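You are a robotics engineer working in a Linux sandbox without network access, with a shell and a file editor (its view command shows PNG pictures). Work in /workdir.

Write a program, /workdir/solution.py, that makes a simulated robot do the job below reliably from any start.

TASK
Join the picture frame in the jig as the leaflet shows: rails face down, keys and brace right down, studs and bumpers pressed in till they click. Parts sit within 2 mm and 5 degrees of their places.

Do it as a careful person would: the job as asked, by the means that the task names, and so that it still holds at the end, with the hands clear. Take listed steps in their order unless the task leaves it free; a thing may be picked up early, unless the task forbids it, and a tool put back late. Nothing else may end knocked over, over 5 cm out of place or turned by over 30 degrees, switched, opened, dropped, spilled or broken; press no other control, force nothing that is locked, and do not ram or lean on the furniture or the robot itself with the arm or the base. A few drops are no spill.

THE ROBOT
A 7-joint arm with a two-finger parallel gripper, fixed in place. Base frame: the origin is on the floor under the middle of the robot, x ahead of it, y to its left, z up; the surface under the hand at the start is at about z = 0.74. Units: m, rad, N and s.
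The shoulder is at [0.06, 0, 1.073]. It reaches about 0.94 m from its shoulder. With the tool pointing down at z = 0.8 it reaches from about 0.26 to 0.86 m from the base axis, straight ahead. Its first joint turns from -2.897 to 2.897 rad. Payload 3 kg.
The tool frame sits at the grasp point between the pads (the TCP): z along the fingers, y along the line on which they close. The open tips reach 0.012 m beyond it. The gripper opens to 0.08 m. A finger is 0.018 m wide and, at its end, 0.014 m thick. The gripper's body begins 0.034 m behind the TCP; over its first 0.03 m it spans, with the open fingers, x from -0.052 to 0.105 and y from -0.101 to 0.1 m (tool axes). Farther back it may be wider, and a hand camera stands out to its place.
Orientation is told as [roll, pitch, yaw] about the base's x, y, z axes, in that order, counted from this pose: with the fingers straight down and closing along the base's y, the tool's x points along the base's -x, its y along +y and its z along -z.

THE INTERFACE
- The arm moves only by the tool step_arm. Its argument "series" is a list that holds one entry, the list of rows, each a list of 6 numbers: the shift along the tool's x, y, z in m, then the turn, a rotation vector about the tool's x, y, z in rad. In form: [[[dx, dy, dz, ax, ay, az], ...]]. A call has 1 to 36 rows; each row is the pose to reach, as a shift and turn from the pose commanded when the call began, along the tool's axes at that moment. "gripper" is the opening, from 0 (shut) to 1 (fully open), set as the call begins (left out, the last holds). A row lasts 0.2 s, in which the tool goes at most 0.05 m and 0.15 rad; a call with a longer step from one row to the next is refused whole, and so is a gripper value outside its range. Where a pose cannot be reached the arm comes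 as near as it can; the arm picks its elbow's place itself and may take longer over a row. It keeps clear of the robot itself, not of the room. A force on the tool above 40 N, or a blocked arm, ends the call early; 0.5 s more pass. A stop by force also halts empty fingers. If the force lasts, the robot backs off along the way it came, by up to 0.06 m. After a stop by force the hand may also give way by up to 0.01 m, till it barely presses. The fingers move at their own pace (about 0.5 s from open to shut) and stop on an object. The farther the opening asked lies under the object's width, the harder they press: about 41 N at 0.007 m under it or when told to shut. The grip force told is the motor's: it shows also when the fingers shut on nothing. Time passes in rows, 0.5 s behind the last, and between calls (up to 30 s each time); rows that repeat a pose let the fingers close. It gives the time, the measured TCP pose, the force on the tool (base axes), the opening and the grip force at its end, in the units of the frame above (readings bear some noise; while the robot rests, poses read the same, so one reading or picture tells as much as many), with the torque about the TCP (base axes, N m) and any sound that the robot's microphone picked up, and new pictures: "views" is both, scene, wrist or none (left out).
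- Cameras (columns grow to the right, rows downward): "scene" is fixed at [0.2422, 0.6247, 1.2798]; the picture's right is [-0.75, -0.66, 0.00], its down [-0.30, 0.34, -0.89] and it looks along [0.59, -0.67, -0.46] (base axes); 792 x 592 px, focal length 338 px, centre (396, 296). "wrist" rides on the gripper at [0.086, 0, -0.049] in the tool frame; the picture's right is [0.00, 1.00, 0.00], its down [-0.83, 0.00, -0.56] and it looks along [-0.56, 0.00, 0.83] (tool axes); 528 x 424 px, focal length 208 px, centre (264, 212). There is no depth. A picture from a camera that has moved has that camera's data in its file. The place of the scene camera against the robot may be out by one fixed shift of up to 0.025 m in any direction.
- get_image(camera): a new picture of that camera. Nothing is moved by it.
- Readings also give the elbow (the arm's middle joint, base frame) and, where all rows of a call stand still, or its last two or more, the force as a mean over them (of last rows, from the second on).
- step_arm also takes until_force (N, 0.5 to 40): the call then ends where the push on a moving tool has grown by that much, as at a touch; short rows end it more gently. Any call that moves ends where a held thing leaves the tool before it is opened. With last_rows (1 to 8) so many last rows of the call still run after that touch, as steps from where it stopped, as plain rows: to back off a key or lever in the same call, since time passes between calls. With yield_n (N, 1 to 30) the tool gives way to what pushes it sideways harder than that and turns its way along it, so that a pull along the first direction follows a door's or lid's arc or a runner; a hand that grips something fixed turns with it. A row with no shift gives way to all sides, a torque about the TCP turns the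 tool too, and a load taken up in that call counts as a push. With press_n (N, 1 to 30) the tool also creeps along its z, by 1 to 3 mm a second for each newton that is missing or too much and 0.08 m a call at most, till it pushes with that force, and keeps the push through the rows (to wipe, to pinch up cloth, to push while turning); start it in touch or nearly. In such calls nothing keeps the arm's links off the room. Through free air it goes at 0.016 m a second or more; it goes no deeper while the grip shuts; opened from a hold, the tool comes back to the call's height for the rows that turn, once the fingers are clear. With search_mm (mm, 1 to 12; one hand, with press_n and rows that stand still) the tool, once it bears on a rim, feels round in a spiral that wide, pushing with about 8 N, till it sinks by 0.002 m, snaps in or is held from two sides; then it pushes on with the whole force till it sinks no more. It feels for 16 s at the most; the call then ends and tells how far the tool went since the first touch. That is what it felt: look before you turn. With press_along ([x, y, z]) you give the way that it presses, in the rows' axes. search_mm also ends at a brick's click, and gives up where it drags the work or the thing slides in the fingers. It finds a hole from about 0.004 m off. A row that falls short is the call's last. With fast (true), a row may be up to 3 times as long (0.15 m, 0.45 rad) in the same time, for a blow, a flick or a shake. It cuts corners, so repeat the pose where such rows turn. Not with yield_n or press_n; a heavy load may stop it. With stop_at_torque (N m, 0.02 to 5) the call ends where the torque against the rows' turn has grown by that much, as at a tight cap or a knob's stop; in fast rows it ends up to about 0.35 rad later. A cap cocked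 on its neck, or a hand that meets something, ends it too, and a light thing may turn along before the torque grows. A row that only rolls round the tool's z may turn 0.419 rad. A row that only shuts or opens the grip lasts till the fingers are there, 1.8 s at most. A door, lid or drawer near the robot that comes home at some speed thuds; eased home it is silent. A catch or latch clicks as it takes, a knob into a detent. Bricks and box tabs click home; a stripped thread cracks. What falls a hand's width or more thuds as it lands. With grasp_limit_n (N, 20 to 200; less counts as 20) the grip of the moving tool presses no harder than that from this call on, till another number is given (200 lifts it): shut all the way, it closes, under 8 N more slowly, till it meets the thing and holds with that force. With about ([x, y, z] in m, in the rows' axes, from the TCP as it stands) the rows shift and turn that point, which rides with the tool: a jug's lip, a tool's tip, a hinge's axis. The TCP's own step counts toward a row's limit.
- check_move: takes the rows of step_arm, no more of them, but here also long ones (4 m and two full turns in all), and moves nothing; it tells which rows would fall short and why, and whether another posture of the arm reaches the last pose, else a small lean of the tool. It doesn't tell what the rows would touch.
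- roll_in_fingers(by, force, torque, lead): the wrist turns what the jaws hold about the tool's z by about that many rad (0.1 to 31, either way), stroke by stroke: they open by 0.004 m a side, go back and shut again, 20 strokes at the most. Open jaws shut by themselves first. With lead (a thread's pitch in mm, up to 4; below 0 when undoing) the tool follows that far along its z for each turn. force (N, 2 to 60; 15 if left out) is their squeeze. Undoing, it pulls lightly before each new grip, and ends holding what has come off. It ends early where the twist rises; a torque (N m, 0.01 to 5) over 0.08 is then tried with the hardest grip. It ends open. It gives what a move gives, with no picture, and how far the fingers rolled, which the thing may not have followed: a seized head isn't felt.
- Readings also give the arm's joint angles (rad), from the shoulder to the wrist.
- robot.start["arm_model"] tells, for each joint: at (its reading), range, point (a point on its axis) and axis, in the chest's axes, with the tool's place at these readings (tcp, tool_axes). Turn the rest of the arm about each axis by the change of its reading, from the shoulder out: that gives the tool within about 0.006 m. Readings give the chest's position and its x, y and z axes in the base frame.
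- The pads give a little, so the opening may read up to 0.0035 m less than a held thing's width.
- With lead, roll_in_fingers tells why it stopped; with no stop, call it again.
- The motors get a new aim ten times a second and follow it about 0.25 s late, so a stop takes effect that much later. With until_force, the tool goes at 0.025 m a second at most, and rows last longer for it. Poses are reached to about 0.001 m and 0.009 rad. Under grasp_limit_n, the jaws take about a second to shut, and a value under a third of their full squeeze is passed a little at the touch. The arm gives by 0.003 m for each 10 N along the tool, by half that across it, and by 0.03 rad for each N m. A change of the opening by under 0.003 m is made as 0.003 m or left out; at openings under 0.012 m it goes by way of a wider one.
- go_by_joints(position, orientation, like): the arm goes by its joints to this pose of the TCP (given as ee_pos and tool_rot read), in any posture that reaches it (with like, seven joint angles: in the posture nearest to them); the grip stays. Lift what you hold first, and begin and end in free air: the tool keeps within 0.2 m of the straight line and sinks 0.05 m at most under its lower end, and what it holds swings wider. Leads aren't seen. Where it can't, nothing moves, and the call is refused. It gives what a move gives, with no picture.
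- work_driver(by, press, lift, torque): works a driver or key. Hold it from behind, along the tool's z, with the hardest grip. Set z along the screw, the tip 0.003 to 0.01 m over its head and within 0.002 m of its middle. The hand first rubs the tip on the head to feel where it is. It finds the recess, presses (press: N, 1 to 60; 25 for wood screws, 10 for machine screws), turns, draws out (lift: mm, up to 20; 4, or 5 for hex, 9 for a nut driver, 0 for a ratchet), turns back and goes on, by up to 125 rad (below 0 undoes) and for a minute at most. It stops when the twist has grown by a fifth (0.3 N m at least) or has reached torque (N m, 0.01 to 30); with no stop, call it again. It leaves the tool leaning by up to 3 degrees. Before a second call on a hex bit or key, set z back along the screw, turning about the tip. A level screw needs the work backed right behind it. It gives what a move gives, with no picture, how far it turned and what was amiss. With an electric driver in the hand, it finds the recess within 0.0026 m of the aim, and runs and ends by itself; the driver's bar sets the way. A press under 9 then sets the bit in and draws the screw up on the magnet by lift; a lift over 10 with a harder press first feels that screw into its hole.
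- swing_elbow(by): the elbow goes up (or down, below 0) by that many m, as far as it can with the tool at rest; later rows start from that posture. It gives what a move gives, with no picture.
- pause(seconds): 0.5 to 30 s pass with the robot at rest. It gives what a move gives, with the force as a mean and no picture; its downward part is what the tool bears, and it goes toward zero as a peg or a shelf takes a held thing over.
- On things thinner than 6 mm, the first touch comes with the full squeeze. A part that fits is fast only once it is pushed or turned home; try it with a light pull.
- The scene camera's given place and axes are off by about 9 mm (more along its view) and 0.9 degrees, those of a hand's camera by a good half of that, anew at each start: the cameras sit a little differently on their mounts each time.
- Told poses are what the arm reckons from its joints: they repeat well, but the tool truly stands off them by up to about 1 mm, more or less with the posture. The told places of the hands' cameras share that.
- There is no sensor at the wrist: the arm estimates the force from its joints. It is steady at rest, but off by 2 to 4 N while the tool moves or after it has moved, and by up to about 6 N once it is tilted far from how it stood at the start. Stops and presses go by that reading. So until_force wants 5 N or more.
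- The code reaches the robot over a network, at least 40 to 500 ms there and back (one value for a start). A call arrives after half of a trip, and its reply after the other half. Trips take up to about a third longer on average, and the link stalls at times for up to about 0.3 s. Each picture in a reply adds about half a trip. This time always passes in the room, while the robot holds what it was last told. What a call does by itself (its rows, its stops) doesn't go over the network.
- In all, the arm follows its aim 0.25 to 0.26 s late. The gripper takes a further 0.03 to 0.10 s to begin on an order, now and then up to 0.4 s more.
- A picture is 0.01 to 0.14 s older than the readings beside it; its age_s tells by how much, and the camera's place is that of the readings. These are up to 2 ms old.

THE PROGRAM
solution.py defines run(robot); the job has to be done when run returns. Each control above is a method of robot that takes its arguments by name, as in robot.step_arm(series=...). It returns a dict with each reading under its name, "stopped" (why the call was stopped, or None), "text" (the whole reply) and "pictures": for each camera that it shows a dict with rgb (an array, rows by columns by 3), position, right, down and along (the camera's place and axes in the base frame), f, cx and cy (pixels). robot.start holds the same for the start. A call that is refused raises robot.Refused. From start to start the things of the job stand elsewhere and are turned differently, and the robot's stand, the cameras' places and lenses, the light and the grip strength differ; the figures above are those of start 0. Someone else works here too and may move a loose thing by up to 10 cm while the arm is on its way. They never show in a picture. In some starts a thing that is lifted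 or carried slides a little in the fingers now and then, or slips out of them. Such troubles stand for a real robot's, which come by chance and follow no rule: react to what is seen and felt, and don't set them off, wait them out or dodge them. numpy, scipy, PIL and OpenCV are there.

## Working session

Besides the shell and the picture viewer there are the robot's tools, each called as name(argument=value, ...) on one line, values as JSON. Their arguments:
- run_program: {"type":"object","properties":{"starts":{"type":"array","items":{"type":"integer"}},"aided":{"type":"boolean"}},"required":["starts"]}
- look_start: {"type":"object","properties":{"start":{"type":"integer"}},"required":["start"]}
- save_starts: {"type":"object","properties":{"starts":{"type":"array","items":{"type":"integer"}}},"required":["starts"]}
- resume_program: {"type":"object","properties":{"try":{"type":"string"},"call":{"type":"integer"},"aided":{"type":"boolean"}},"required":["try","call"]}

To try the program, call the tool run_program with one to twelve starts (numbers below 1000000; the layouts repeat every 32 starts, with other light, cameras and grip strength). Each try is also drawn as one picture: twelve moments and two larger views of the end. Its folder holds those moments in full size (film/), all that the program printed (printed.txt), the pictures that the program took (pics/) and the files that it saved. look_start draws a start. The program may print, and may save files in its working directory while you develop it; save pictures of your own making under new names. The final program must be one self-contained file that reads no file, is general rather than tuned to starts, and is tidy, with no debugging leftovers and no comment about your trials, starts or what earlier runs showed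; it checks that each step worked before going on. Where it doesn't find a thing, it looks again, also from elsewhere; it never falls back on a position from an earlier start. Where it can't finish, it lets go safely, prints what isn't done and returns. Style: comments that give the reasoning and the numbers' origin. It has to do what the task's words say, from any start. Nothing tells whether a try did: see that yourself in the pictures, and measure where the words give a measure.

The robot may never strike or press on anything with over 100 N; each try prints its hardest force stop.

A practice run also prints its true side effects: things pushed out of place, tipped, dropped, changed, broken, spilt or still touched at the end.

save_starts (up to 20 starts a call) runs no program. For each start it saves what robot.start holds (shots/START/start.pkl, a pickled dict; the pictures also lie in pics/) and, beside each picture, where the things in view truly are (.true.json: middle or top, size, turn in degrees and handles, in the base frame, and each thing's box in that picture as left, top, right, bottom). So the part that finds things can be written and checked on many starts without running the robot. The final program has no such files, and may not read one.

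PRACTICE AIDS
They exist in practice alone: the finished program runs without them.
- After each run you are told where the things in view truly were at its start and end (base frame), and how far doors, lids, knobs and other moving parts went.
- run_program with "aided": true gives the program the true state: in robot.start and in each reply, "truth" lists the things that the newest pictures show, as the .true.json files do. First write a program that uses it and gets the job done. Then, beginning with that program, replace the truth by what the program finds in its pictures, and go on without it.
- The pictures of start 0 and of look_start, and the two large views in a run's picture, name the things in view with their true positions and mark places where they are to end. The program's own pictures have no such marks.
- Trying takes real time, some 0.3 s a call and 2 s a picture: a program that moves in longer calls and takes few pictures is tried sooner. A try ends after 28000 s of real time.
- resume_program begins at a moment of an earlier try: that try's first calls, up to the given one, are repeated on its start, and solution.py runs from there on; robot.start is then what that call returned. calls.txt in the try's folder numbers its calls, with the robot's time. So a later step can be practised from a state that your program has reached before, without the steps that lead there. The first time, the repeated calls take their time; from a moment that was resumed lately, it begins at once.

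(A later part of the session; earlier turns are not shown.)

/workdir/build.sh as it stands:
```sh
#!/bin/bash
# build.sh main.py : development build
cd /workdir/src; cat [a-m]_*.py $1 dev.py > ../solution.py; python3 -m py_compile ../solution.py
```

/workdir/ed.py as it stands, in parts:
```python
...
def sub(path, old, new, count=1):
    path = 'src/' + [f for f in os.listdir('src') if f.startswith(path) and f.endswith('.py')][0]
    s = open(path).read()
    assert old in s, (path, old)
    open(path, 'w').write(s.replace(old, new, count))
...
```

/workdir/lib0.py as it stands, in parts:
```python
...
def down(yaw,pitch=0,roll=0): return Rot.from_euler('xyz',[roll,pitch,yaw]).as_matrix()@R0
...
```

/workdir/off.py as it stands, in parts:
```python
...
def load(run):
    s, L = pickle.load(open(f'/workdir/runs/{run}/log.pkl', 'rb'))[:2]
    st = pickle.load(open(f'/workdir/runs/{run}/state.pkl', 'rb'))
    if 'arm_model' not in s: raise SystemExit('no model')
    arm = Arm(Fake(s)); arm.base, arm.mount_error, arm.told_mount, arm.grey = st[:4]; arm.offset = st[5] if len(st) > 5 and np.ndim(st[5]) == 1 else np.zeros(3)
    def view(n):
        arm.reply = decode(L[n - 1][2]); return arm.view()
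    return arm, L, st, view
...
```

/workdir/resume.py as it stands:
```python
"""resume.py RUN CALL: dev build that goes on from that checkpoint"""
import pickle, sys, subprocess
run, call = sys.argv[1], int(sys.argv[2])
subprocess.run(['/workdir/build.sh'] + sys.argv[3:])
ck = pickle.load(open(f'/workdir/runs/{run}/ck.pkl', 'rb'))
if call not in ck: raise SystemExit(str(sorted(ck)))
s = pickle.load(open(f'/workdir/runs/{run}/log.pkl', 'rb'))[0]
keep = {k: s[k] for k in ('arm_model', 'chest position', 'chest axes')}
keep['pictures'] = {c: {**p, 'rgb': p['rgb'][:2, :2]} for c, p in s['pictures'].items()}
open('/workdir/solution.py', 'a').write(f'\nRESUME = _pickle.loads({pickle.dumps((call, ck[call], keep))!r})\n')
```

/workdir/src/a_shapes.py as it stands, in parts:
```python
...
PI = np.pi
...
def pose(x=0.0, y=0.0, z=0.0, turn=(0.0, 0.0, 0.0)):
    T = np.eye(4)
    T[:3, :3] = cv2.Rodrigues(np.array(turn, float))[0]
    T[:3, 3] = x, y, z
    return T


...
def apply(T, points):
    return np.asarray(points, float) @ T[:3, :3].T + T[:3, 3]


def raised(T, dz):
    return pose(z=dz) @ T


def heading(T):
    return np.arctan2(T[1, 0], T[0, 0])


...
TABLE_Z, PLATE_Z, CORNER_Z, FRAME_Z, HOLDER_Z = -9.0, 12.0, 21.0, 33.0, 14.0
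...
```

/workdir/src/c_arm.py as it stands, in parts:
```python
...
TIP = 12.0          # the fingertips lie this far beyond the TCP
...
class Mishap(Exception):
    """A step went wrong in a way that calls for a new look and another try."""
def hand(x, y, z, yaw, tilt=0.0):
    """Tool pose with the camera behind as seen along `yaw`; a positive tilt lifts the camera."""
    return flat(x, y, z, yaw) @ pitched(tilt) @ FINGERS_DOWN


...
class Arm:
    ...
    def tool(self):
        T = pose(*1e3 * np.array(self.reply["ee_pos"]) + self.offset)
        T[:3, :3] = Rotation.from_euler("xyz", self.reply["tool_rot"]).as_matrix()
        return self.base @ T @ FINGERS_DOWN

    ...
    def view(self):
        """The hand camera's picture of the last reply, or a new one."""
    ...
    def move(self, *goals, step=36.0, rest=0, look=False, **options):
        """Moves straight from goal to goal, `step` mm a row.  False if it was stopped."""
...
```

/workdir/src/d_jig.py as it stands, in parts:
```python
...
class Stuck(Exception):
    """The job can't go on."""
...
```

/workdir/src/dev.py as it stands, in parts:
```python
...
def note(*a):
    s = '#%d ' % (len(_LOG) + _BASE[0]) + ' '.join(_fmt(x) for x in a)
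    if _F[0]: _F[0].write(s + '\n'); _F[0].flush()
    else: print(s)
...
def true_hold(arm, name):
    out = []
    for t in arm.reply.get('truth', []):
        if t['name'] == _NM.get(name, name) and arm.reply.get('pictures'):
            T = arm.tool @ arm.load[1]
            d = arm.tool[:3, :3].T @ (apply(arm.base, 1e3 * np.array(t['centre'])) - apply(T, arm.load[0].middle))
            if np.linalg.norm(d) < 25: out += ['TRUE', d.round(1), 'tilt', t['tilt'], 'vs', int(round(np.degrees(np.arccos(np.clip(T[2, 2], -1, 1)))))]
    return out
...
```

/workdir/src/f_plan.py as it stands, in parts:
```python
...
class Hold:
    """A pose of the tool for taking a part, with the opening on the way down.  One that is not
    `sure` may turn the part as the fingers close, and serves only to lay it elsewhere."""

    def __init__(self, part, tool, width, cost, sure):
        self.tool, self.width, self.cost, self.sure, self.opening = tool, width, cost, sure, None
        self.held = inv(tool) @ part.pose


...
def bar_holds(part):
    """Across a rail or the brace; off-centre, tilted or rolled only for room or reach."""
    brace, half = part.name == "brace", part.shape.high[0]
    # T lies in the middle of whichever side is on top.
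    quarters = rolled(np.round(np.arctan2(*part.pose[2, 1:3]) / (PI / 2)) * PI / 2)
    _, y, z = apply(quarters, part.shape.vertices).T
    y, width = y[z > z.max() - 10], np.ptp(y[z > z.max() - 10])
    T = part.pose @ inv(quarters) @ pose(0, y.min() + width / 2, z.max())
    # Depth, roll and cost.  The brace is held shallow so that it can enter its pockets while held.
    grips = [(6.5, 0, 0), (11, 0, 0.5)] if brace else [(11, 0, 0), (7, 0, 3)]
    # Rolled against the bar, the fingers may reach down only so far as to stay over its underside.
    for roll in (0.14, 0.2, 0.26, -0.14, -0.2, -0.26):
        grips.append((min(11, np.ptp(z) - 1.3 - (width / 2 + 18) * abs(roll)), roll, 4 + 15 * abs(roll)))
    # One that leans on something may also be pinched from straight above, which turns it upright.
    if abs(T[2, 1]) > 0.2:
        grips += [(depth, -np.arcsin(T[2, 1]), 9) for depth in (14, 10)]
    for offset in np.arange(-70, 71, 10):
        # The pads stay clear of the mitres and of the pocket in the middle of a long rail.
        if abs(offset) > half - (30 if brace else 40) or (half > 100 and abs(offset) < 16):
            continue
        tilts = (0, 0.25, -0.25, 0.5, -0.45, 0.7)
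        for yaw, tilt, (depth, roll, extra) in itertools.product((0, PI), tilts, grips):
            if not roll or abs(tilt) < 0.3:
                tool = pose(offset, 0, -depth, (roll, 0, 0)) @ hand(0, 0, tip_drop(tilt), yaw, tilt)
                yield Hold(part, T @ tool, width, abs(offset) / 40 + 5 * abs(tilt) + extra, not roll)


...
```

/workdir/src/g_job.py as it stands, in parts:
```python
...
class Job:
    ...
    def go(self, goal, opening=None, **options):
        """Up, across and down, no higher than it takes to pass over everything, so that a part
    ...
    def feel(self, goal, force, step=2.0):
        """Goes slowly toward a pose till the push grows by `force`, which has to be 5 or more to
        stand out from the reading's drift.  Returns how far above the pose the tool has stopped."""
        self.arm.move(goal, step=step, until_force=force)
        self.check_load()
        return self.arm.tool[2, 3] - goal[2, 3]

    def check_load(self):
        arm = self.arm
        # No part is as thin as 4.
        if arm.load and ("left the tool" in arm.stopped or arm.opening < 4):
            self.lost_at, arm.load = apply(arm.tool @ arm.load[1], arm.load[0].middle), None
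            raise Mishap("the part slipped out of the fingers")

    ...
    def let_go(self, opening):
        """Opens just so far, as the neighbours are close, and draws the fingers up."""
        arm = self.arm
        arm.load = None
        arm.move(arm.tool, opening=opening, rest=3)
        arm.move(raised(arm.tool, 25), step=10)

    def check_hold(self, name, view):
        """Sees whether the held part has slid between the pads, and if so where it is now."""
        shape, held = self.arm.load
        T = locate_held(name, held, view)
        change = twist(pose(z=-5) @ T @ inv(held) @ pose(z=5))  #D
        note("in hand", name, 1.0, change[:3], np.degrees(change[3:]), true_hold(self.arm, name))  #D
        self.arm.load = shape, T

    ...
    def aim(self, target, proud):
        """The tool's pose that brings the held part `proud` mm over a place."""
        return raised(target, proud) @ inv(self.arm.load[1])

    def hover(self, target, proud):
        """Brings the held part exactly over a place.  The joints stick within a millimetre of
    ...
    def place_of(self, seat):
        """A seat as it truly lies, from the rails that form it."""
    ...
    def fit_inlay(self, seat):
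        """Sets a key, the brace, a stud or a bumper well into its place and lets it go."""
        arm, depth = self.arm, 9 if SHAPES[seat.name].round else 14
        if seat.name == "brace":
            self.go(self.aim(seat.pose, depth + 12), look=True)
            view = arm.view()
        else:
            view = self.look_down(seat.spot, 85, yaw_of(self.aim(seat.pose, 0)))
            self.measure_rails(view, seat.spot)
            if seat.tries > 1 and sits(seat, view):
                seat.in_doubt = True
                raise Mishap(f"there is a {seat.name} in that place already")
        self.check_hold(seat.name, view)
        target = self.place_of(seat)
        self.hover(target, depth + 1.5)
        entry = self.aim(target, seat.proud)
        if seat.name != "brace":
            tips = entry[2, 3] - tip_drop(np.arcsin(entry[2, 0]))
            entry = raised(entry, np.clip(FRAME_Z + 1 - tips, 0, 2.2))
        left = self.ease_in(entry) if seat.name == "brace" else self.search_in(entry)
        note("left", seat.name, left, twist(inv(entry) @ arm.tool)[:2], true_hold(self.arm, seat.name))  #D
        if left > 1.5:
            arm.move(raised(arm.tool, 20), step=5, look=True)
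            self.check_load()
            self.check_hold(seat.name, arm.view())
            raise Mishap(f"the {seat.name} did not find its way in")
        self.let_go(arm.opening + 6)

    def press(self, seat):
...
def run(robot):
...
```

```bash
cd /workdir && grep -n -A32 "searched 6.65" runs/020_start58/notes.txt | cut -c1-200 | head -60; grep -n -B2 -A22 "def brace\|brace" src/a_shapes.py | head -90; grep -n -A40 "^def locate_held" src/e_find.py
```

```text
443:#186 searched 6.65 [-0.38 -0.58]
444-#187   run 7 [ 0.21 10.12 42.53] -> [ 0.28 10.19 48.88] [-2.10 0.10 0.20] 21.10 {'until_force': 7} stopped in row 3: the force on the tool changed by []
445-#187 left brace 6.35 [-2.05 -0.31] []
446-#188   run 6 [ 0.28 10.19 68.88] -> [ 0.91 11.25 68.48] [0.10 -0.90 -1.80] 21.10 {}  []
447-#188   held [0.81 0.82 0.82] 0
448-#188 in hand brace 0.81 [-0.  0.  0.] [ 0. -0.  0.] [TRUE [ 0.4 -0.2 -0.3] tilt 1 vs 0]
449-#188 MISHAP the brace did not find its way in
450-#188 checkpoint
451-#188 lay down brace True [200.    19.79  22.4 ] 22.97 -13.75
452-#189   run 23 [184.07  19.11  64.36] -> [184.46  19.62  64.92] [1.30 -0.60 -0.50] 21.10 {}  []
453-#190   run 3 [200.    19.79  34.4 ] -> [199.93  20.17  34.84] [0.70 -1.30 -0.10] 21.10 {}  []
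454-#191   run 9 [200.    19.79  22.1 ] -> [200.07  20.03  22.24] [1.00 0.40 1.70] 21.10 {'until_force': 6}  []
455-#192   run 4 [200.07  20.03  22.24] -> [199.43  19.82  21.74] [1.10 -0.50 -0.90] 35.10 {'gripper': 0.43875000000000003}  []
456-#193   run 3 [199.43  19.82  46.74] -> [199.56  19.82  45.64] [1.30 -0.70 -1.90] 35.10 {}  []
457-#194   run 1 [199.56  19.82  80.  ] -> [199.83  19.55  80.53] [0.80 -0.10 -1.50] 35.10 {}  []
458-#195   run 7 [ 7.82 17.27 56.87] -> [ 8.22 18.34 57.77] [0.70 -0.40 -1.30] 79.70 {'gripper': 1.0}  []
459-#195   jig [0.02 0.  ] 0.01 1.00 2
460-#195   rail bottom rail [0.72 0.72] -2.91 1.00 57
461-#196   run 5 [  4.24 117.48  56.87] -> [  4.11 117.48  56.53] [0.20 -0.10 -2.50] 79.70 {'gripper': 1.0}  []
462-#196   jig [0.   0.26] -2.02 1.00 28
463-#196   rail plain rail [-0.92 -0.49] -0.88 1.00 50
464-#196 hold brace direct [0.  0.  5.5] yaw 22.66 tilt 0.00 open 36 cost 0.81
465-#197   run 8 [207.82  63.77 102.87] -> [207.81  63.48 102.82] [0.20 -1.10 0.20] 79.70 {'gripper': 1.0}  []
466-#197   fit bra 0.83 1.0, bra 0.83 1.0, bra 0.83 1.0, bra 0.83 1.0,
467-#197 relocate brace [200.  30.   7.] -> brace [200.6   30.36   7.25] -90.26 up 1.000 0.83
468-#197 hold brace direct [0.  0.  5.5] yaw 22.43 tilt 0.05 open 36 cost 0.81
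469-#198   run 4 [200.6   30.37  49.75] -> [200.65  30.58  50.22] [1.60 0.90 -1.20] 79.70 {}  []
470-#198   fit bra 0.80 1.0, bra 0.80 1.0, bra 0.80 1.0, bra 0.80 1.0,
471-#198 relocate brace [200.6   30.36   7.25] -> brace [200.39  30.31   7.18] -90.24 up 1.000 0.80
472-#198 hold brace direct [ 0.  -0.   5.5] yaw 22.44 tilt 0.09 open 36 cost 0.81
473-#199   run 1 [200.65  30.58  50.22] -> [200.65  30.58  50.12] [1.80 1.00 -1.20] 36.20 {'gripper': 0.45}  []
474-#200   run 2 [200.4   30.33  34.99] -> [200.3   29.66  34.83] [-0.20 -0.20 -0.40] 36.20 {}  []
475-#201   run 7 [200.4   30.33  19.68] -> [200.87  30.93  19.93] [0.80 0.10 0.00] 36.20 {'until_force': 8}  []
1-"""Joins the picture frame in the jig, in the leaflet's order: long rails, short rails, keys,
2:brace, studs, bumpers.
3-
4-The jig's red corners give the working frame and show how the camera truly sits on the hand.
5-Parts are found by fitting their edges to the pictures.  Each is then looked at closely, taken,
6-looked at again in the fingers, set in by touch, pressed home, and checked by touch and sight.
7-A step that goes wrong raises a Mishap, after which the part is looked for afresh.
8-
9-Lengths are in mm, forces in N.  Poses are 4x4 matrices in the working frame: its origin lies on
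10-the green board under the jig's middle, x runs along the jig's long side, y toward the leaflet.
11-"""
12-import itertools
13-
14-import cv2
15-import numpy as np
16-from scipy import ndimage, optimize
17-from scipy.spatial.transform import Rotation
18-
19-PI = np.pi
20-UP = np.array([0.0, 0.0, 1.0])
21-
22-
23-# ---------------------------------------------------------------- poses
24-
--
159-# middle of the face that ends up on top.
160-
161:def rail_shape(half, brace_pocket, holes):
162-    """Back up, y toward the middle of the frame: a back of 27 x 14 on a face of 32 x 7.
163-
164-    The pocket in each mitre takes half a key, with 0.3 mm of play all round.
165-    """
166-    along, inward = np.array([-1, 1]) / 2 ** 0.5, np.array([-1, -1]) / 2 ** 0.5
167-    neck = np.array([half - 16, 2.5])
168-    right = [(half, -13.5), neck - 3.3 * along, neck - 5.83 * along + 10.3 * inward,
169-             neck + 5.83 * along + 10.3 * inward, neck + 3.3 * along, (half - 27, 13.5)]
170:    if brace_pocket:
171-        right += [(6.35, 13.5), (9.35, 0.7)]
172-    right = np.array(right)
173-    face = [(half, -13.5), (half - 32, 18.5), (32 - half, 18.5), (-half, -13.5)]
174-    return Shape([(np.vstack([right, right[::-1] * (-1, 1)]), -14, 0), (face, -21, -14)], holes)
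175-
176-
177-def corner_outline(sx, sy):
178-    """One of the jig's red angles, with legs of 52 x 10."""
179-    outline = np.array([(127.4, 97.4), (75.4, 97.4), (75.4, 87.4), (117.4, 87.4), (117.4, 45.4),
180-                        (127.4, 45.4)]) * (sx, sy)
181-    return outline[::sx * sy]
182-
183-
184-HOLE_R = 3.1
185-BRACE_END = np.array([(57.6, -11), (57.6, -6.05), (70.5, -9.05), (70.5, 9.05), (57.6, 6.05),
186-                      (57.6, 11)])
187-SHAPES = {
188-    "bottom rail": rail_shape(115, True, [(-62, 0), (62, 0)]),
189-    "plain rail": rail_shape(115, True, []),
190-    "short rail": rail_shape(85, False, [(0, 0)]),
191-    "key": Shape([([(10, -5.5), (10, 5.5), (0, 3), (-10, 5.5), (-10, -5.5), (0, -3)], -14, 0)]),
192:    "brace": Shape([(np.vstack([BRACE_END, -BRACE_END]), -14, 0)]),
193-    "stud": Shape([(circle(7.8), -7.8, 0), (circle(4.4), -13.3, -7.8), (circle(7.8), -16, -13.3),
194-                   (circle(2.8, 12), -24.6, -16)]),
195-    "bumper": Shape([(circle(9), -11.6, 0), (circle(2.8, 12), -20.6, -11.6)]),
196-}
197-PARTS = tuple(SHAPES)
198-LONG_RAILS = ("plain rail", "bottom rail")
199-MATERIAL = {"key": "yellow", "stud": "yellow", "bumper": "white"}
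200-
201-# Heights over the green board.
202-TABLE_Z, PLATE_Z, CORNER_Z, FRAME_Z, HOLDER_Z = -9.0, 12.0, 21.0, 33.0, 14.0
203-BOARD = Shape([(oblong(880, 330, 0, 20), TABLE_Z, 0)], spacing=20)
204-CORNER_SIGNS = [(-1, -1), (1, -1), (1, 1), (-1, 1)]
205-CORNERS = [Shape([(corner_outline(*signs), PLATE_Z, CORNER_Z)], spacing=3) for signs in CORNER_SIGNS]
206-SHAPES["jig"] = Shape([corner.prisms[0] for corner in CORNERS] + [(oblong(270, 210), 0, PLATE_Z)],
207-                      spacing=3)
208-# The two holders for studs and bumpers, and the block for the keys.
209-BLOCKS = Shape([(oblong(90, 36, 235, -90), 0, HOLDER_Z), (oblong(90, 36, -240, -90), 0, HOLDER_Z),
210-                (oblong(60, 200, 385, -20), 0, 12)], spacing=99)
211-HOLDER_HOLES = [(210, -90), (260, -90), (-215, -90), (-265, -90)]
212-# The leaflet is a wedge behind the jig: y of its foot, half its width, its slope, its height.
213-LEAFLET_Y, LEAFLET_X, LEAFLET_SLOPE, LEAFLET_Z = 192.0, 210.0, 1.4, 256.0
214-LEAFLET = np.array([(side * LEAFLET_X, y, z) for side in (-1, 1) for y, z in
218:def locate_held(name, held, view):
219-    """A held part's pose in the tool's frame.
220-
221-    Between the pads it can only shift in their plane and turn about the line between them.
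222-    One view hardly tells how far off it is, so a slide is taken to go downward, unless the
223-    camera looks that way.  The pads' grooves keep a round part from turning.
224-    """
225-    shape, tool = SHAPES[name], view.tool
226-    middle = tool @ pose(z=5)
227-    ray, down = -apply(inv(middle), view.eye), -tool[2, :3]
228-    ray, down = np.arctan2(ray[0], ray[2]), np.arctan2(down[0], down[2])
229-    pivot = middle @ pitched(down if abs(np.sin(down - ray)) > 0.5 else ray + PI / 2)
230-    shifts, tried = np.arange(-6, 12, 0.5)[:, None] * pivot[:3, 2], []
231-    for turn in [0] if shape.round else np.arange(-12, 13) * (0.015 if shape.long else 0.05):
232-        T = pivot @ pitched(turn) @ inv(pivot) @ tool @ held
233-        scores = likeness(name, T, [view], shifts, 2.0, held=True)
234-        tried.append((scores.max() - 0.1 * abs(turn), pose(*shifts[scores.argmax()]) @ T))
235-    spread = (0.7 if shape.long else 0.1, 0.2, 3, 0.003, 0.003 if shape.round else 0.1, 0.003)
236-    poses = [tool @ held] + [fit_edges(shape, T, [view], spread, rim_only=False, held=True, pivot=pivot)[0]
237-                             for T in (tool @ held, max(tried, key=lambda t: t[0])[1])]
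238-    scores = [likeness(name, T, [view], held=True)[0] for T in poses]
239-    # The more a pose differs from the expected one, the better it has to fit.
240-    best = np.argmax(np.subtract(scores, (0, 0.12, 0.25)))
241-    note("  held", np.array(scores), best)  #D
242-    return inv(tool) @ poses[best]
243-
244-
245-def seen_from_above(views, images, z, cell, known):
246-    """The mean of the views' images on a plane, without what the known things cover.
247-
248-    Steep views count most, since they show things of any height at their true place.
249-    """
250-    x, y = np.meshgrid(np.arange(WORK_AREA[0], WORK_AREA[2], cell),
251-                       np.arange(WORK_AREA[1], WORK_AREA[3], cell))
252-    total, weight = 0, 0
253-    for view, image in zip(views, images):
254-        hidden = sum(np.float32(view.silhouette(*thing)) for thing in known) + np.zeros(image.shape)
255-        cv2.fillConvexPoly(hidden, cv2.convexHull(np.int32(view.project(LEAFLET).clip(-1e4, 1e4))), 1)
256-        hidden = np.float32(cv2.dilate(hidden, np.ones((3, 3))) > 0)
257-        laid, valid = view.from_above(image, WORK_AREA, z, cell)
258-        valid *= 1 - view.from_above(hidden, WORK_AREA, z, cell)[0]
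```

```bash
cd /workdir && cat > src/x_wedge.py <<'E'

_fi = Job.fit_inlay
def fit_inlay(self, seat):
    arm = self.arm
    self.go(self.aim(seat.pose, 26), look=True)
    self.check_hold(seat.name, arm.view())
    target = self.place_of(seat)
    for end, err, f in ((1, 1.5, 7), (-1, 1.5, 7), (1, -2, 10), (-1, -2, 10), (1, 2.5, 14), (-1, 2.5, 14)):
        T = target @ pose(65 * end) @ pose(turn=(0, 0, err / 130)) @ pose(-65 * end)
        self.hover(T, 15.5)
        entry = self.aim(T, 2)
        left = self.feel(entry, f, 1.0)
        arm.run([arm.tool] * 10, press_n=f, press_along=(-arm.tool[2, :3]).tolist(), look=True)
        note("WEDGE", end, err, f, left, arm.tool[2, 3] - entry[2, 3], arm.reply["ft_torque"], true_hold(arm, "brace"))
        old = arm.load
        self.check_hold(seat.name, arm.view())
        arm.load = old
        arm.move(raised(arm.tool, 20), step=5, look=True)
        note("LIFTED", [(t["name"], round(t["centre"][2], 4), t["tilt"]) for t in arm.reply["truth"] if "rail" in t["name"] or "key" in t["name"]])
        self.check_load()
        self.check_hold(seat.name, arm.view())
    raise Stuck("enough")
Job.fit_inlay = fit_inlay
_fill = Job.fill
def fill(self, seat):
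    if seat.name == "stud" or seat.tries > 1: raise Stuck("enough")
    _fill(self, seat)
Job.fill = fill
Job.withdraw = lambda self: None
E
ls runs/036_start151/ck.pkl; grep -n "checkpoint\|hold brace" runs/036_start151/notes.txt | grep -B1 -m1 "hold brace"
```

```text
runs/036_start151/ck.pkl
401:#168 checkpoint
408:#170 hold brace direct [0.  0.  5.5] yaw 25.23 tilt -0.21 open 36.00 cost 0.82
```

```bash
cd /workdir && python3 resume.py 036_start151 168 x_wedge.py
```

```text
(no output)
```

resume_program(try="036_start151", call=168, aided=true)

```text
start 151: the program ran to its end; ended at 462 s after 55 calls; force stops 0; side effects: jn brace is still touched; picture: runs/043_start151/film.png
truly, at the start (base frame, m): bottom rail middle [0.652, 0.41, 0.759], turned -14.0 degrees; plain rail middle [0.649, 0.295, 0.759], turned -10.0 degrees; short rail middle [0.715, 0.221, 0.759], turned 0.0 degrees; short rail middle [0.73, -0.234, 0.759], turned -9.0 degrees; dovetail key middle [0.66, -0.415, 0.768], turned -90.0 degrees; dovetail key middle [0.71, -0.415, 0.768], turned -90.0 degrees; pine brace middle [0.725, -0.315, 0.756], turned -90.0 degrees; hanging stud middle [0.493, -0.251, 0.748], turned -171.0 degrees; rubber bumper middle [0.471, 0.251, 0.75], turned -25.0 degrees; rubber bumper middle [0.528, 0.159, 0.759], turned 59.0 degrees; corner jig middle [0.655, -0.03, 0.759], turned -90.0 degrees; green work board middle [0.675, -0.03, 0.751], turned -90.0 degrees; joining leaflet middle [0.945, -0.03, 0.873], turned -90.0 degrees
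truly, at the end (base frame, m): bottom rail middle [0.587, -0.03, 0.784], turned -90.0 degrees; plain rail middle [0.725, -0.031, 0.771], turned 90.0 degrees; short rail middle [0.656, 0.069, 0.771], turned 180.0 degrees; short rail middle [0.656, -0.13, 0.771], turned 0.0 degrees; dovetail key middle [0.587, 0.069, 0.789], turned -135.0 degrees; dovetail key middle [0.725, 0.069, 0.775], turned -45.0 degrees; dovetail key middle [0.725, -0.13, 0.775], turned -135.0 degrees; pine brace middle [0.657, -0.029, 0.795], turned -89.0 degrees; hanging stud middle [0.493, -0.251, 0.748], turned -171.0 degrees; rubber bumper middle [0.471, 0.251, 0.75], turned -25.0 degrees; rubber bumper middle [0.528, 0.159, 0.759], turned 59.0 degrees; corner jig middle [0.655, -0.03, 0.759], turned -90.0 degrees; green work board middle [0.675, -0.03, 0.751], turned -90.0 degrees; joining leaflet middle [0.945, -0.03, 0.873], turned -90.0 degrees
Giving up: enough.  Not done: brace, stud, stud, bumper, bumper
```

```bash
cd /workdir && grep "WEDGE\|LIFTED\|in hand\|MISHAP\|Error" runs/043_start151/notes.txt | cut -c1-300
```

```text
#177 in hand brace 1.00 [-0. -0. -0.] [-0.  0. -0.] [TRUE [-1.2 -1.4  0.1] tilt 0 vs 0]
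#178 in hand brace 1.00 [ 0. -0.  0.] [ 0.  0. -0.] [TRUE [-0.7 -0.7  0.2] tilt 0 vs 0]
#186 WEDGE 1 1.50 7 12.23 12.03 [0.11 -0.23 0.05] [TRUE [-1.4 -1.   0.5] tilt 0 vs 0]
#186 in hand brace 1.00 [ 0.  0. -0.] [0. 0. 0.] [TRUE [-1.4 -1.   0.5] tilt 0 vs 0]
#187 LIFTED [('bottom rail', 0.771, 0) ('plain rail', 0.771, 0) ('short rail', 0.771, 0) ('short rail', 0.771, 0) ('dovetail key', 0.775, 0) ('dovetail key', 0.775, 0) ('dovetail key', 0.775, 0) ('dovetail key', 0.775, 0)]
#187 in hand brace 1.00 [-0.  0. -0.] [-0. -0.  0.] [TRUE [-0.8 -1.4  1.2] tilt 0 vs 0]
#192 WEDGE -1 1.50 7 11.12 9.82 [0.36 -0.36 0.03] [TRUE [-1.4 -1.2  1.3] tilt 2 vs 1]
#192 in hand brace 1.00 [0.32 0.07 0.1 ] [-0.01 -1.52 -0.01] [TRUE [-1.4 -1.2  1.3] tilt 2 vs 1]
#193 LIFTED [('bottom rail', 0.771, 0) ('plain rail', 0.771, 0) ('short rail', 0.771, 0) ('short rail', 0.771, 0) ('dovetail key', 0.775, 0) ('dovetail key', 0.775, 0) ('dovetail key', 0.775, 0) ('dovetail key', 0.775, 0)]
#193 in hand brace 1.00 [0.42 0.04 0.07] [-0.01 -1.61  0.04] [TRUE [-0.9 -1.3  1.1] tilt 2 vs 0]
#201 WEDGE 1 -2 10 -0.03 -1.63 [0.03 -0.19 0.13] [TRUE [-1.2 -1.1  0.8] tilt 0 vs 0]
#201 in hand brace 1.00 [-0. -0.  0.] [-0.  0.  0.] [TRUE [-1.2 -1.1  0.8] tilt 0 vs 0]
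#202 LIFTED [('bottom rail', 0.771, 0) ('plain rail', 0.771, 0) ('short rail', 0.771, 0) ('short rail', 0.771, 0) ('dovetail key', 0.775, 0) ('dovetail key', 0.775, 0) ('dovetail key', 0.775, 0)]
#202 in hand brace 1.00 [-0.  0.  0.] [-0. -0.  0.] [TRUE [-1.  -0.7  0.6] tilt 0 vs 0]
#207 WEDGE -1 -2 10 12.67 11.37 [0.20 -0.28 0.02] [TRUE [-1.3 -0.9  0.8] tilt 1 vs 1]
#207 in hand brace 1.00 [ 0. -0. -0.] [-0. -0.  0.] [TRUE [-1.3 -0.9  0.8] tilt 1 vs 1]
#208 LIFTED [('bottom rail', 0.771, 0) ('plain rail', 0.771, 0) ('short rail', 0.771, 0) ('short rail', 0.771, 0) ('dovetail key', 0.775, 0) ('dovetail key', 0.775, 0) ('dovetail key', 0.775, 0) ('dovetail key', 0.775, 0)]
#208 in hand brace 1.00 [-0.  0.  0.] [0. 0. 0.] [TRUE [-1.2 -1.3  0.5] tilt 0 vs 0]
#215 WEDGE 1 2.50 14 6.77 6.27 [0.03 0.32 -0.06] [TRUE [-0.7 -1.3  0.7] tilt 6 vs 0]
#215 in hand brace 1.00 [-0.23  0.06  0.46] [-0.02  5.85  0.04] [TRUE [-0.7 -1.3  0.7] tilt 6 vs 0]
#216 LIFTED [('bottom rail', 0.771, 0) ('plain rail', 0.771, 0) ('short rail', 0.771, 0) ('short rail', 0.771, 0) ('dovetail key', 0.775, 0) ('dovetail key', 0.775, 0) ('dovetail key', 0.775, 0)]
#216 in hand brace 1.00 [-0.21  0.06  0.53] [-0.    5.86  0.04] [TRUE [-0.8 -1.2  1.1] tilt 6 vs 0]
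#222 WEDGE -1 2.50 14 5.37 5.37 [0.10 -0.28 -0.04] [TRUE [-1.8 -0.6 -0. ] tilt 6 vs 0]
#222 in hand brace 1.00 [ 0.33  0.   -0.2 ] [-0.01 -5.76 -0.01] [TRUE [-1.8 -0.6 -0. ] tilt 6 vs 0]
#223 LIFTED [('bottom rail', 0.784, 3) ('plain rail', 0.771, 0) ('short rail', 0.771, 0) ('short rail', 0.771, 0) ('dovetail key', 0.775, 0) ('dovetail key', 0.775, 0)]
#223 in hand brace 1.00 [ 0.38 -0.04 -0.36] [ 0.01 -5.51 -0.01] [TRUE [-1.9 -0.9  0.9] tilt 6 vs 0]
```

```bash
cd /workdir && cat > src/x_wedge.py <<'E'

CASES = ((-1, 2.5, 14), (1, 2.5, 14), (-1, 2.0, 14), (1, -3, 14), (-1, -3, 14))
def state(arm):
    return [(t["name"][:6], round(t["centre"][2], 4), t["tilt"]) for t in arm.reply["truth"] if "rail" in t["name"] or "key" in t["name"] or "brace" in t["name"]]
def fit_inlay(self, seat):
    arm = self.arm
    self.go(self.aim(seat.pose, 26), look=True)
    self.check_hold(seat.name, arm.view())
    target = self.place_of(seat)
    for end, err, f in CASES:
        T = target @ pose(65 * end) @ pose(turn=(0, 0, err / 130)) @ pose(-65 * end)
        self.hover(T, 15.5)
        entry = self.aim(T, 2)
        left = self.feel(entry, f, 1.0)
        arm.run([arm.tool] * 10, press_n=f, press_along=(-arm.tool[2, :3]).tolist(), look=True)
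        note("WEDGE", end, err, f, left, arm.tool[2, 3] - entry[2, 3], arm.reply["ft_torque"], true_hold(arm, "brace"))
        self.check_hold(seat.name, arm.view())
        ends = apply(arm.tool @ arm.load[1], [(-55, 0, 0), (55, 0, 0)])
        note("ENDS", ends)
        if np.ptp(ends[:, 2]) < 7:
            arm.move(raised(arm.tool, 20), step=5, look=True)
            self.check_hold(seat.name, arm.view())
            continue
        self.let_go(arm.opening + 6)
        high = ends[ends[:, 2].argmax()]
        tool = hand(*high[:2], high[2] + TIP, heading(self.jig.pose) + PI / 2)
        self.go(raised(tool, 10), 0, look=True)
        note("LETGO", state(arm))
        self.feel(raised(tool, -14), 6, 1.5)
        for f in (10, 15, 24):
            arm.run([arm.tool] * 10, press_n=f, press_along=(-arm.tool[2, :3]).tolist(), look=True)
            note("PRESSED", f, arm.tool[2, 3] - TIP - FRAME_Z, state(arm))
        arm.run([arm.tool] * 3, press_n=15, search_mm=3, press_along=(-arm.tool[2, :3]).tolist(), look=True)
        note("PRESSED s", arm.tool[2, 3] - TIP - FRAME_Z, state(arm), arm.stopped)
        arm.move(raised(arm.tool, 30), step=6)
        break
    raise Stuck("enough")
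Job.fit_inlay = fit_inlay
_fill = Job.fill
def fill(self, seat):
    if seat.name == "stud" or seat.tries > 1: raise Stuck("enough")
    _fill(self, seat)
Job.fill = fill
Job.withdraw = lambda self: None
E
python3 resume.py 036_start151 168 x_wedge.py
```

```text
(no output)
```

resume_program(try="036_start151", call=168, aided=true)

```text
start 151: the program ran to its end; ended at 419 s after 24 calls; force stops 0; side effects: none; picture: runs/044_start151/film.png
truly, at the start (base frame, m): bottom rail middle [0.652, 0.41, 0.759], turned -14.0 degrees; plain rail middle [0.649, 0.295, 0.759], turned -10.0 degrees; short rail middle [0.715, 0.221, 0.759], turned 0.0 degrees; short rail middle [0.73, -0.234, 0.759], turned -9.0 degrees; dovetail key middle [0.66, -0.415, 0.768], turned -90.0 degrees; dovetail key middle [0.71, -0.415, 0.768], turned -90.0 degrees; pine brace middle [0.725, -0.315, 0.756], turned -90.0 degrees; hanging stud middle [0.493, -0.251, 0.748], turned -171.0 degrees; rubber bumper middle [0.471, 0.251, 0.75], turned -25.0 degrees; rubber bumper middle [0.528, 0.159, 0.759], turned 59.0 degrees; corner jig middle [0.655, -0.03, 0.759], turned -90.0 degrees; green work board middle [0.675, -0.03, 0.751], turned -90.0 degrees; joining leaflet middle [0.945, -0.03, 0.873], turned -90.0 degrees
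truly, at the end (base frame, m): bottom rail middle [0.586, -0.031, 0.771], turned -90.0 degrees; plain rail middle [0.724, -0.031, 0.771], turned 90.0 degrees; short rail middle [0.656, 0.069, 0.771], turned 180.0 degrees; short rail middle [0.655, -0.13, 0.771], turned 0.0 degrees; dovetail key middle [0.725, 0.069, 0.775], turned -46.0 degrees; dovetail key middle [0.724, -0.13, 0.775], turned -135.0 degrees; pine brace middle [0.655, -0.031, 0.775], turned -90.0 degrees; hanging stud middle [0.493, -0.251, 0.748], turned -171.0 degrees; rubber bumper middle [0.471, 0.251, 0.75], turned -25.0 degrees; rubber bumper middle [0.528, 0.159, 0.759], turned 59.0 degrees; corner jig middle [0.655, -0.03, 0.759], turned -90.0 degrees; green work board middle [0.675, -0.03, 0.751], turned -90.0 degrees; joining leaflet middle [0.945, -0.03, 0.873], turned -90.0 degrees
Giving up: enough.  Not done: brace, stud, stud, bumper, bumper
```

```bash
cd /workdir && grep -A1 "WEDGE\|LETGO\|PRESSED\|ENDS\|MISHAP\|Error" runs/044_start151/notes.txt | cut -c1-300
```

```text
#183 WEDGE -1 2.50 14 6.16 6.06 [0.24 -0.22 0.09] [TRUE [-1.1 -0.9  0.5] tilt 6 vs 0]
#183   held [0.22 0.31 0.62] 2
--
#183 ENDS [[ -0.1  -54.31  34.76]
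 [ -1.9   55.03  46.62]]
--
#186 LETGO [('bottom', 0.771, 0) ('plain ', 0.771, 0) ('short ', 0.771, 0) ('short ', 0.771, 0) ('doveta', 0.775, 0) ('doveta', 0.775, 0) ('pine b', 0.783, 6)]
#187   run 17 [-1.9  55.03 44.62] -> [-1.98 55.85 59.47] [-1.10 -0.70 -1.80] 0.00 {'until_force': 6} stopped in row 9: the force on the tool changed by []
--
#188 PRESSED 10 13.57 [('bottom', 0.771, 0) ('plain ', 0.771, 0) ('short ', 0.771, 0) ('short ', 0.771, 0) ('doveta', 0.775, 0) ('doveta', 0.775, 0) ('pine b', 0.788, 0)]
#189   run 10 [-2.08 57.25 58.57] -> [-2.08 57.25 58.57] [-3.10 -1.50 14.60] 0.00 {'press_n': 15}  []
#189 PRESSED 15 13.57 [('bottom', 0.771, 0) ('plain ', 0.771, 0) ('short ', 0.771, 0) ('short ', 0.771, 0) ('doveta', 0.775, 0) ('doveta', 0.775, 0) ('pine b', 0.788, 1)]
#190   run 10 [-2.08 57.25 58.57] -> [-2.08 57.35 58.47] [-7.40 -1.10 24.30] 0.00 {'press_n': 24}  []
#190 PRESSED 24 13.47 [('bottom', 0.771, 0) ('plain ', 0.771, 0) ('short ', 0.771, 0) ('short ', 0.771, 0) ('doveta', 0.775, 0) ('doveta', 0.775, 0) ('pine b', 0.788, 1)]
#191   run 3 [-2.08 57.35 58.47] -> [-0.35 53.37 44.57] [-1.30 0.20 1.00] 0.00 {'press_n': 15, 'search_mm': 3} stopped in row 3: it sank and bears again, or is h [('the tool went since the first touch', [-0.004, -0.0013, -0.0138])]
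#191 PRESSED s -0.43 [('bottom', 0.771, 0) ('plain ', 0.771, 0) ('short ', 0.771, 0) ('short ', 0.771, 0) ('doveta', 0.775, 1) ('doveta', 0.775, 0) ('pine b', 0.775, 0)] stopped in row 3: it sank and bears again, or is held from two sides; the commanded pose is now the measured one
#192   run 6 [-0.35 53.37 74.57] -> [-0.3  53.43 74.27] [-0.70 0.20 -3.00] 0.00 {}  []
```

```bash
cd /workdir && cat ed.py | head -30; python3 - <<'E'
from ed import *
sub('g_', '''        if left > 1.5:
            arm.move(raised(arm.tool, 20), step=5, look=True)
            self.check_load()
            self.check_hold(seat.name, arm.view())
            raise Mishap(f"the {seat.name} did not find its way in")
        self.let_go(arm.opening + 6)
''', '''        if left <= 1.5:
            self.let_go(arm.opening + 6)
        elif seat.name == "brace" and left < 9:
            self.rub_home()
        else:
            arm.move(raised(arm.tool, 20), step=5, look=True)
            self.check_load()
            self.check_hold(seat.name, arm.view())
            raise Mishap(f"the {seat.name} did not find its way in")
''')
sub('g_', '''    def fit_inlay(self, seat):''', '''    def rub_home(self):
        """For a brace that is stuck halfway.  Pulled up, it could take a rail along, so it is let go
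        and rubbed round under the fingertips: on its high end, if only one end has dipped in."""
        arm = self.arm
        self.check_hold("brace", arm.view())
        ends = apply(arm.tool @ arm.load[1], [(-55, 0, 0), (55, 0, 0)])
        x, y, z = ends[ends[:, 2].argmax()] if np.ptp(ends[:, 2]) > 4 else ends.mean(0)
        self.let_go(arm.opening + 6)
        tool = hand(x, y, z + TIP, heading(self.jig.pose) + PI / 2)
        self.go(raised(tool, 14), 0)
        self.feel(raised(tool, FRAME_Z - z), 6, 1.5)
        arm.run([arm.tool] * 3, press_n=15, search_mm=3)
        note("RUBBED", ends[:, 2], arm.tool[2, 3] - TIP - FRAME_Z)  #D
        arm.move(raised(arm.tool, 30), step=6)

    def fit_inlay(self, seat):''')
E
cat > src/x_wedge.py <<'E'

import random
def state(arm):
    return [(t["name"][:6], round(t["centre"][2], 4), t["tilt"]) for t in arm.reply["truth"] if "rail" in t["name"] or "key" in t["name"] or "brace" in t["name"]]
_ease = Job.ease_in
_rnd = random.Random(_time_seed := __import__("time").time())
def ease_in(self, entry):
    arm, seat = self.arm, self.seats[8]
    if seat.tries > 1: return _ease(self, entry)
    target = self.place_of(seat)
    for _ in range(8):
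        end, err, f = _rnd.choice((-1, 1)), _rnd.choice((-1, 1)) * _rnd.uniform(1.5, 3), 14
        T = target @ pose(65 * end) @ pose(turn=(0, 0, err / 130)) @ pose(-65 * end)
        self.hover(T, 15.5)
        entry = self.aim(T, 2)
        left = self.feel(entry, f, 1.0)
        arm.run([arm.tool] * 6, press_n=f, press_along=(-arm.tool[2, :3]).tolist())
        left = arm.tool[2, 3] - entry[2, 3]
        note("WEDGE", end, err, f, left)
        if 1.5 < left < 9: return left
        arm.move(raised(arm.tool, 20), step=5, look=True)
        self.check_hold(seat.name, arm.view())
    return _ease(self, self.aim(target, 2))
Job.ease_in = ease_in
_fill = Job.fill
def fill(self, seat):
    if seat.name == "stud": raise Stuck("enough")
    _fill(self, seat)
Job.fill = fill
E
python3 resume.py 036_start151 168 x_wedge.py
```

```text
import os; os.chdir('/workdir')
def sub(path, old, new, count=1):
    path = 'src/' + [f for f in os.listdir('src') if f.startswith(path) and f.endswith('.py')][0]
    s = open(path).read()
    assert old in s, (path, old)
    open(path, 'w').write(s.replace(old, new, count))
def between(path, start, end, new):
    path = 'src/' + [f for f in os.listdir('src') if f.startswith(path) and f.endswith('.py')][0]
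    s = open(path).read(); a = s.index(start); b = s.index(end, a) if end else len(s)
    open(path, 'w').write(s[:a] + new + s[b:])
```

```bash
cd /workdir && python3 - <<'E'
from ed import *
sub('f_', '''                yield Hold(part, T @ tool, width, abs(offset) / 40 + 5 * abs(tilt) + extra, not roll)
''', '''                # Tilted far, the arm misjudges the light push with which the brace has to be eased in.
                sure = not roll and not (brace and abs(tilt) > 0.3)
                yield Hold(part, T @ tool, width, abs(offset) / 40 + 5 * abs(tilt) + extra, sure)
''')
sub('f_', '''    """A pose of the tool for taking a part, with the opening on the way down.  One that is not
    `sure` may turn the part as the fingers close, and serves only to lay it elsewhere."""''',
'''    """A pose of the tool for taking a part, with the opening on the way down.  One that is not
    `sure`, mostly as the closing fingers may turn the part, serves only to lay it elsewhere."""''')
E
./build.sh x_wedge.py
```

```text
(no output)
```

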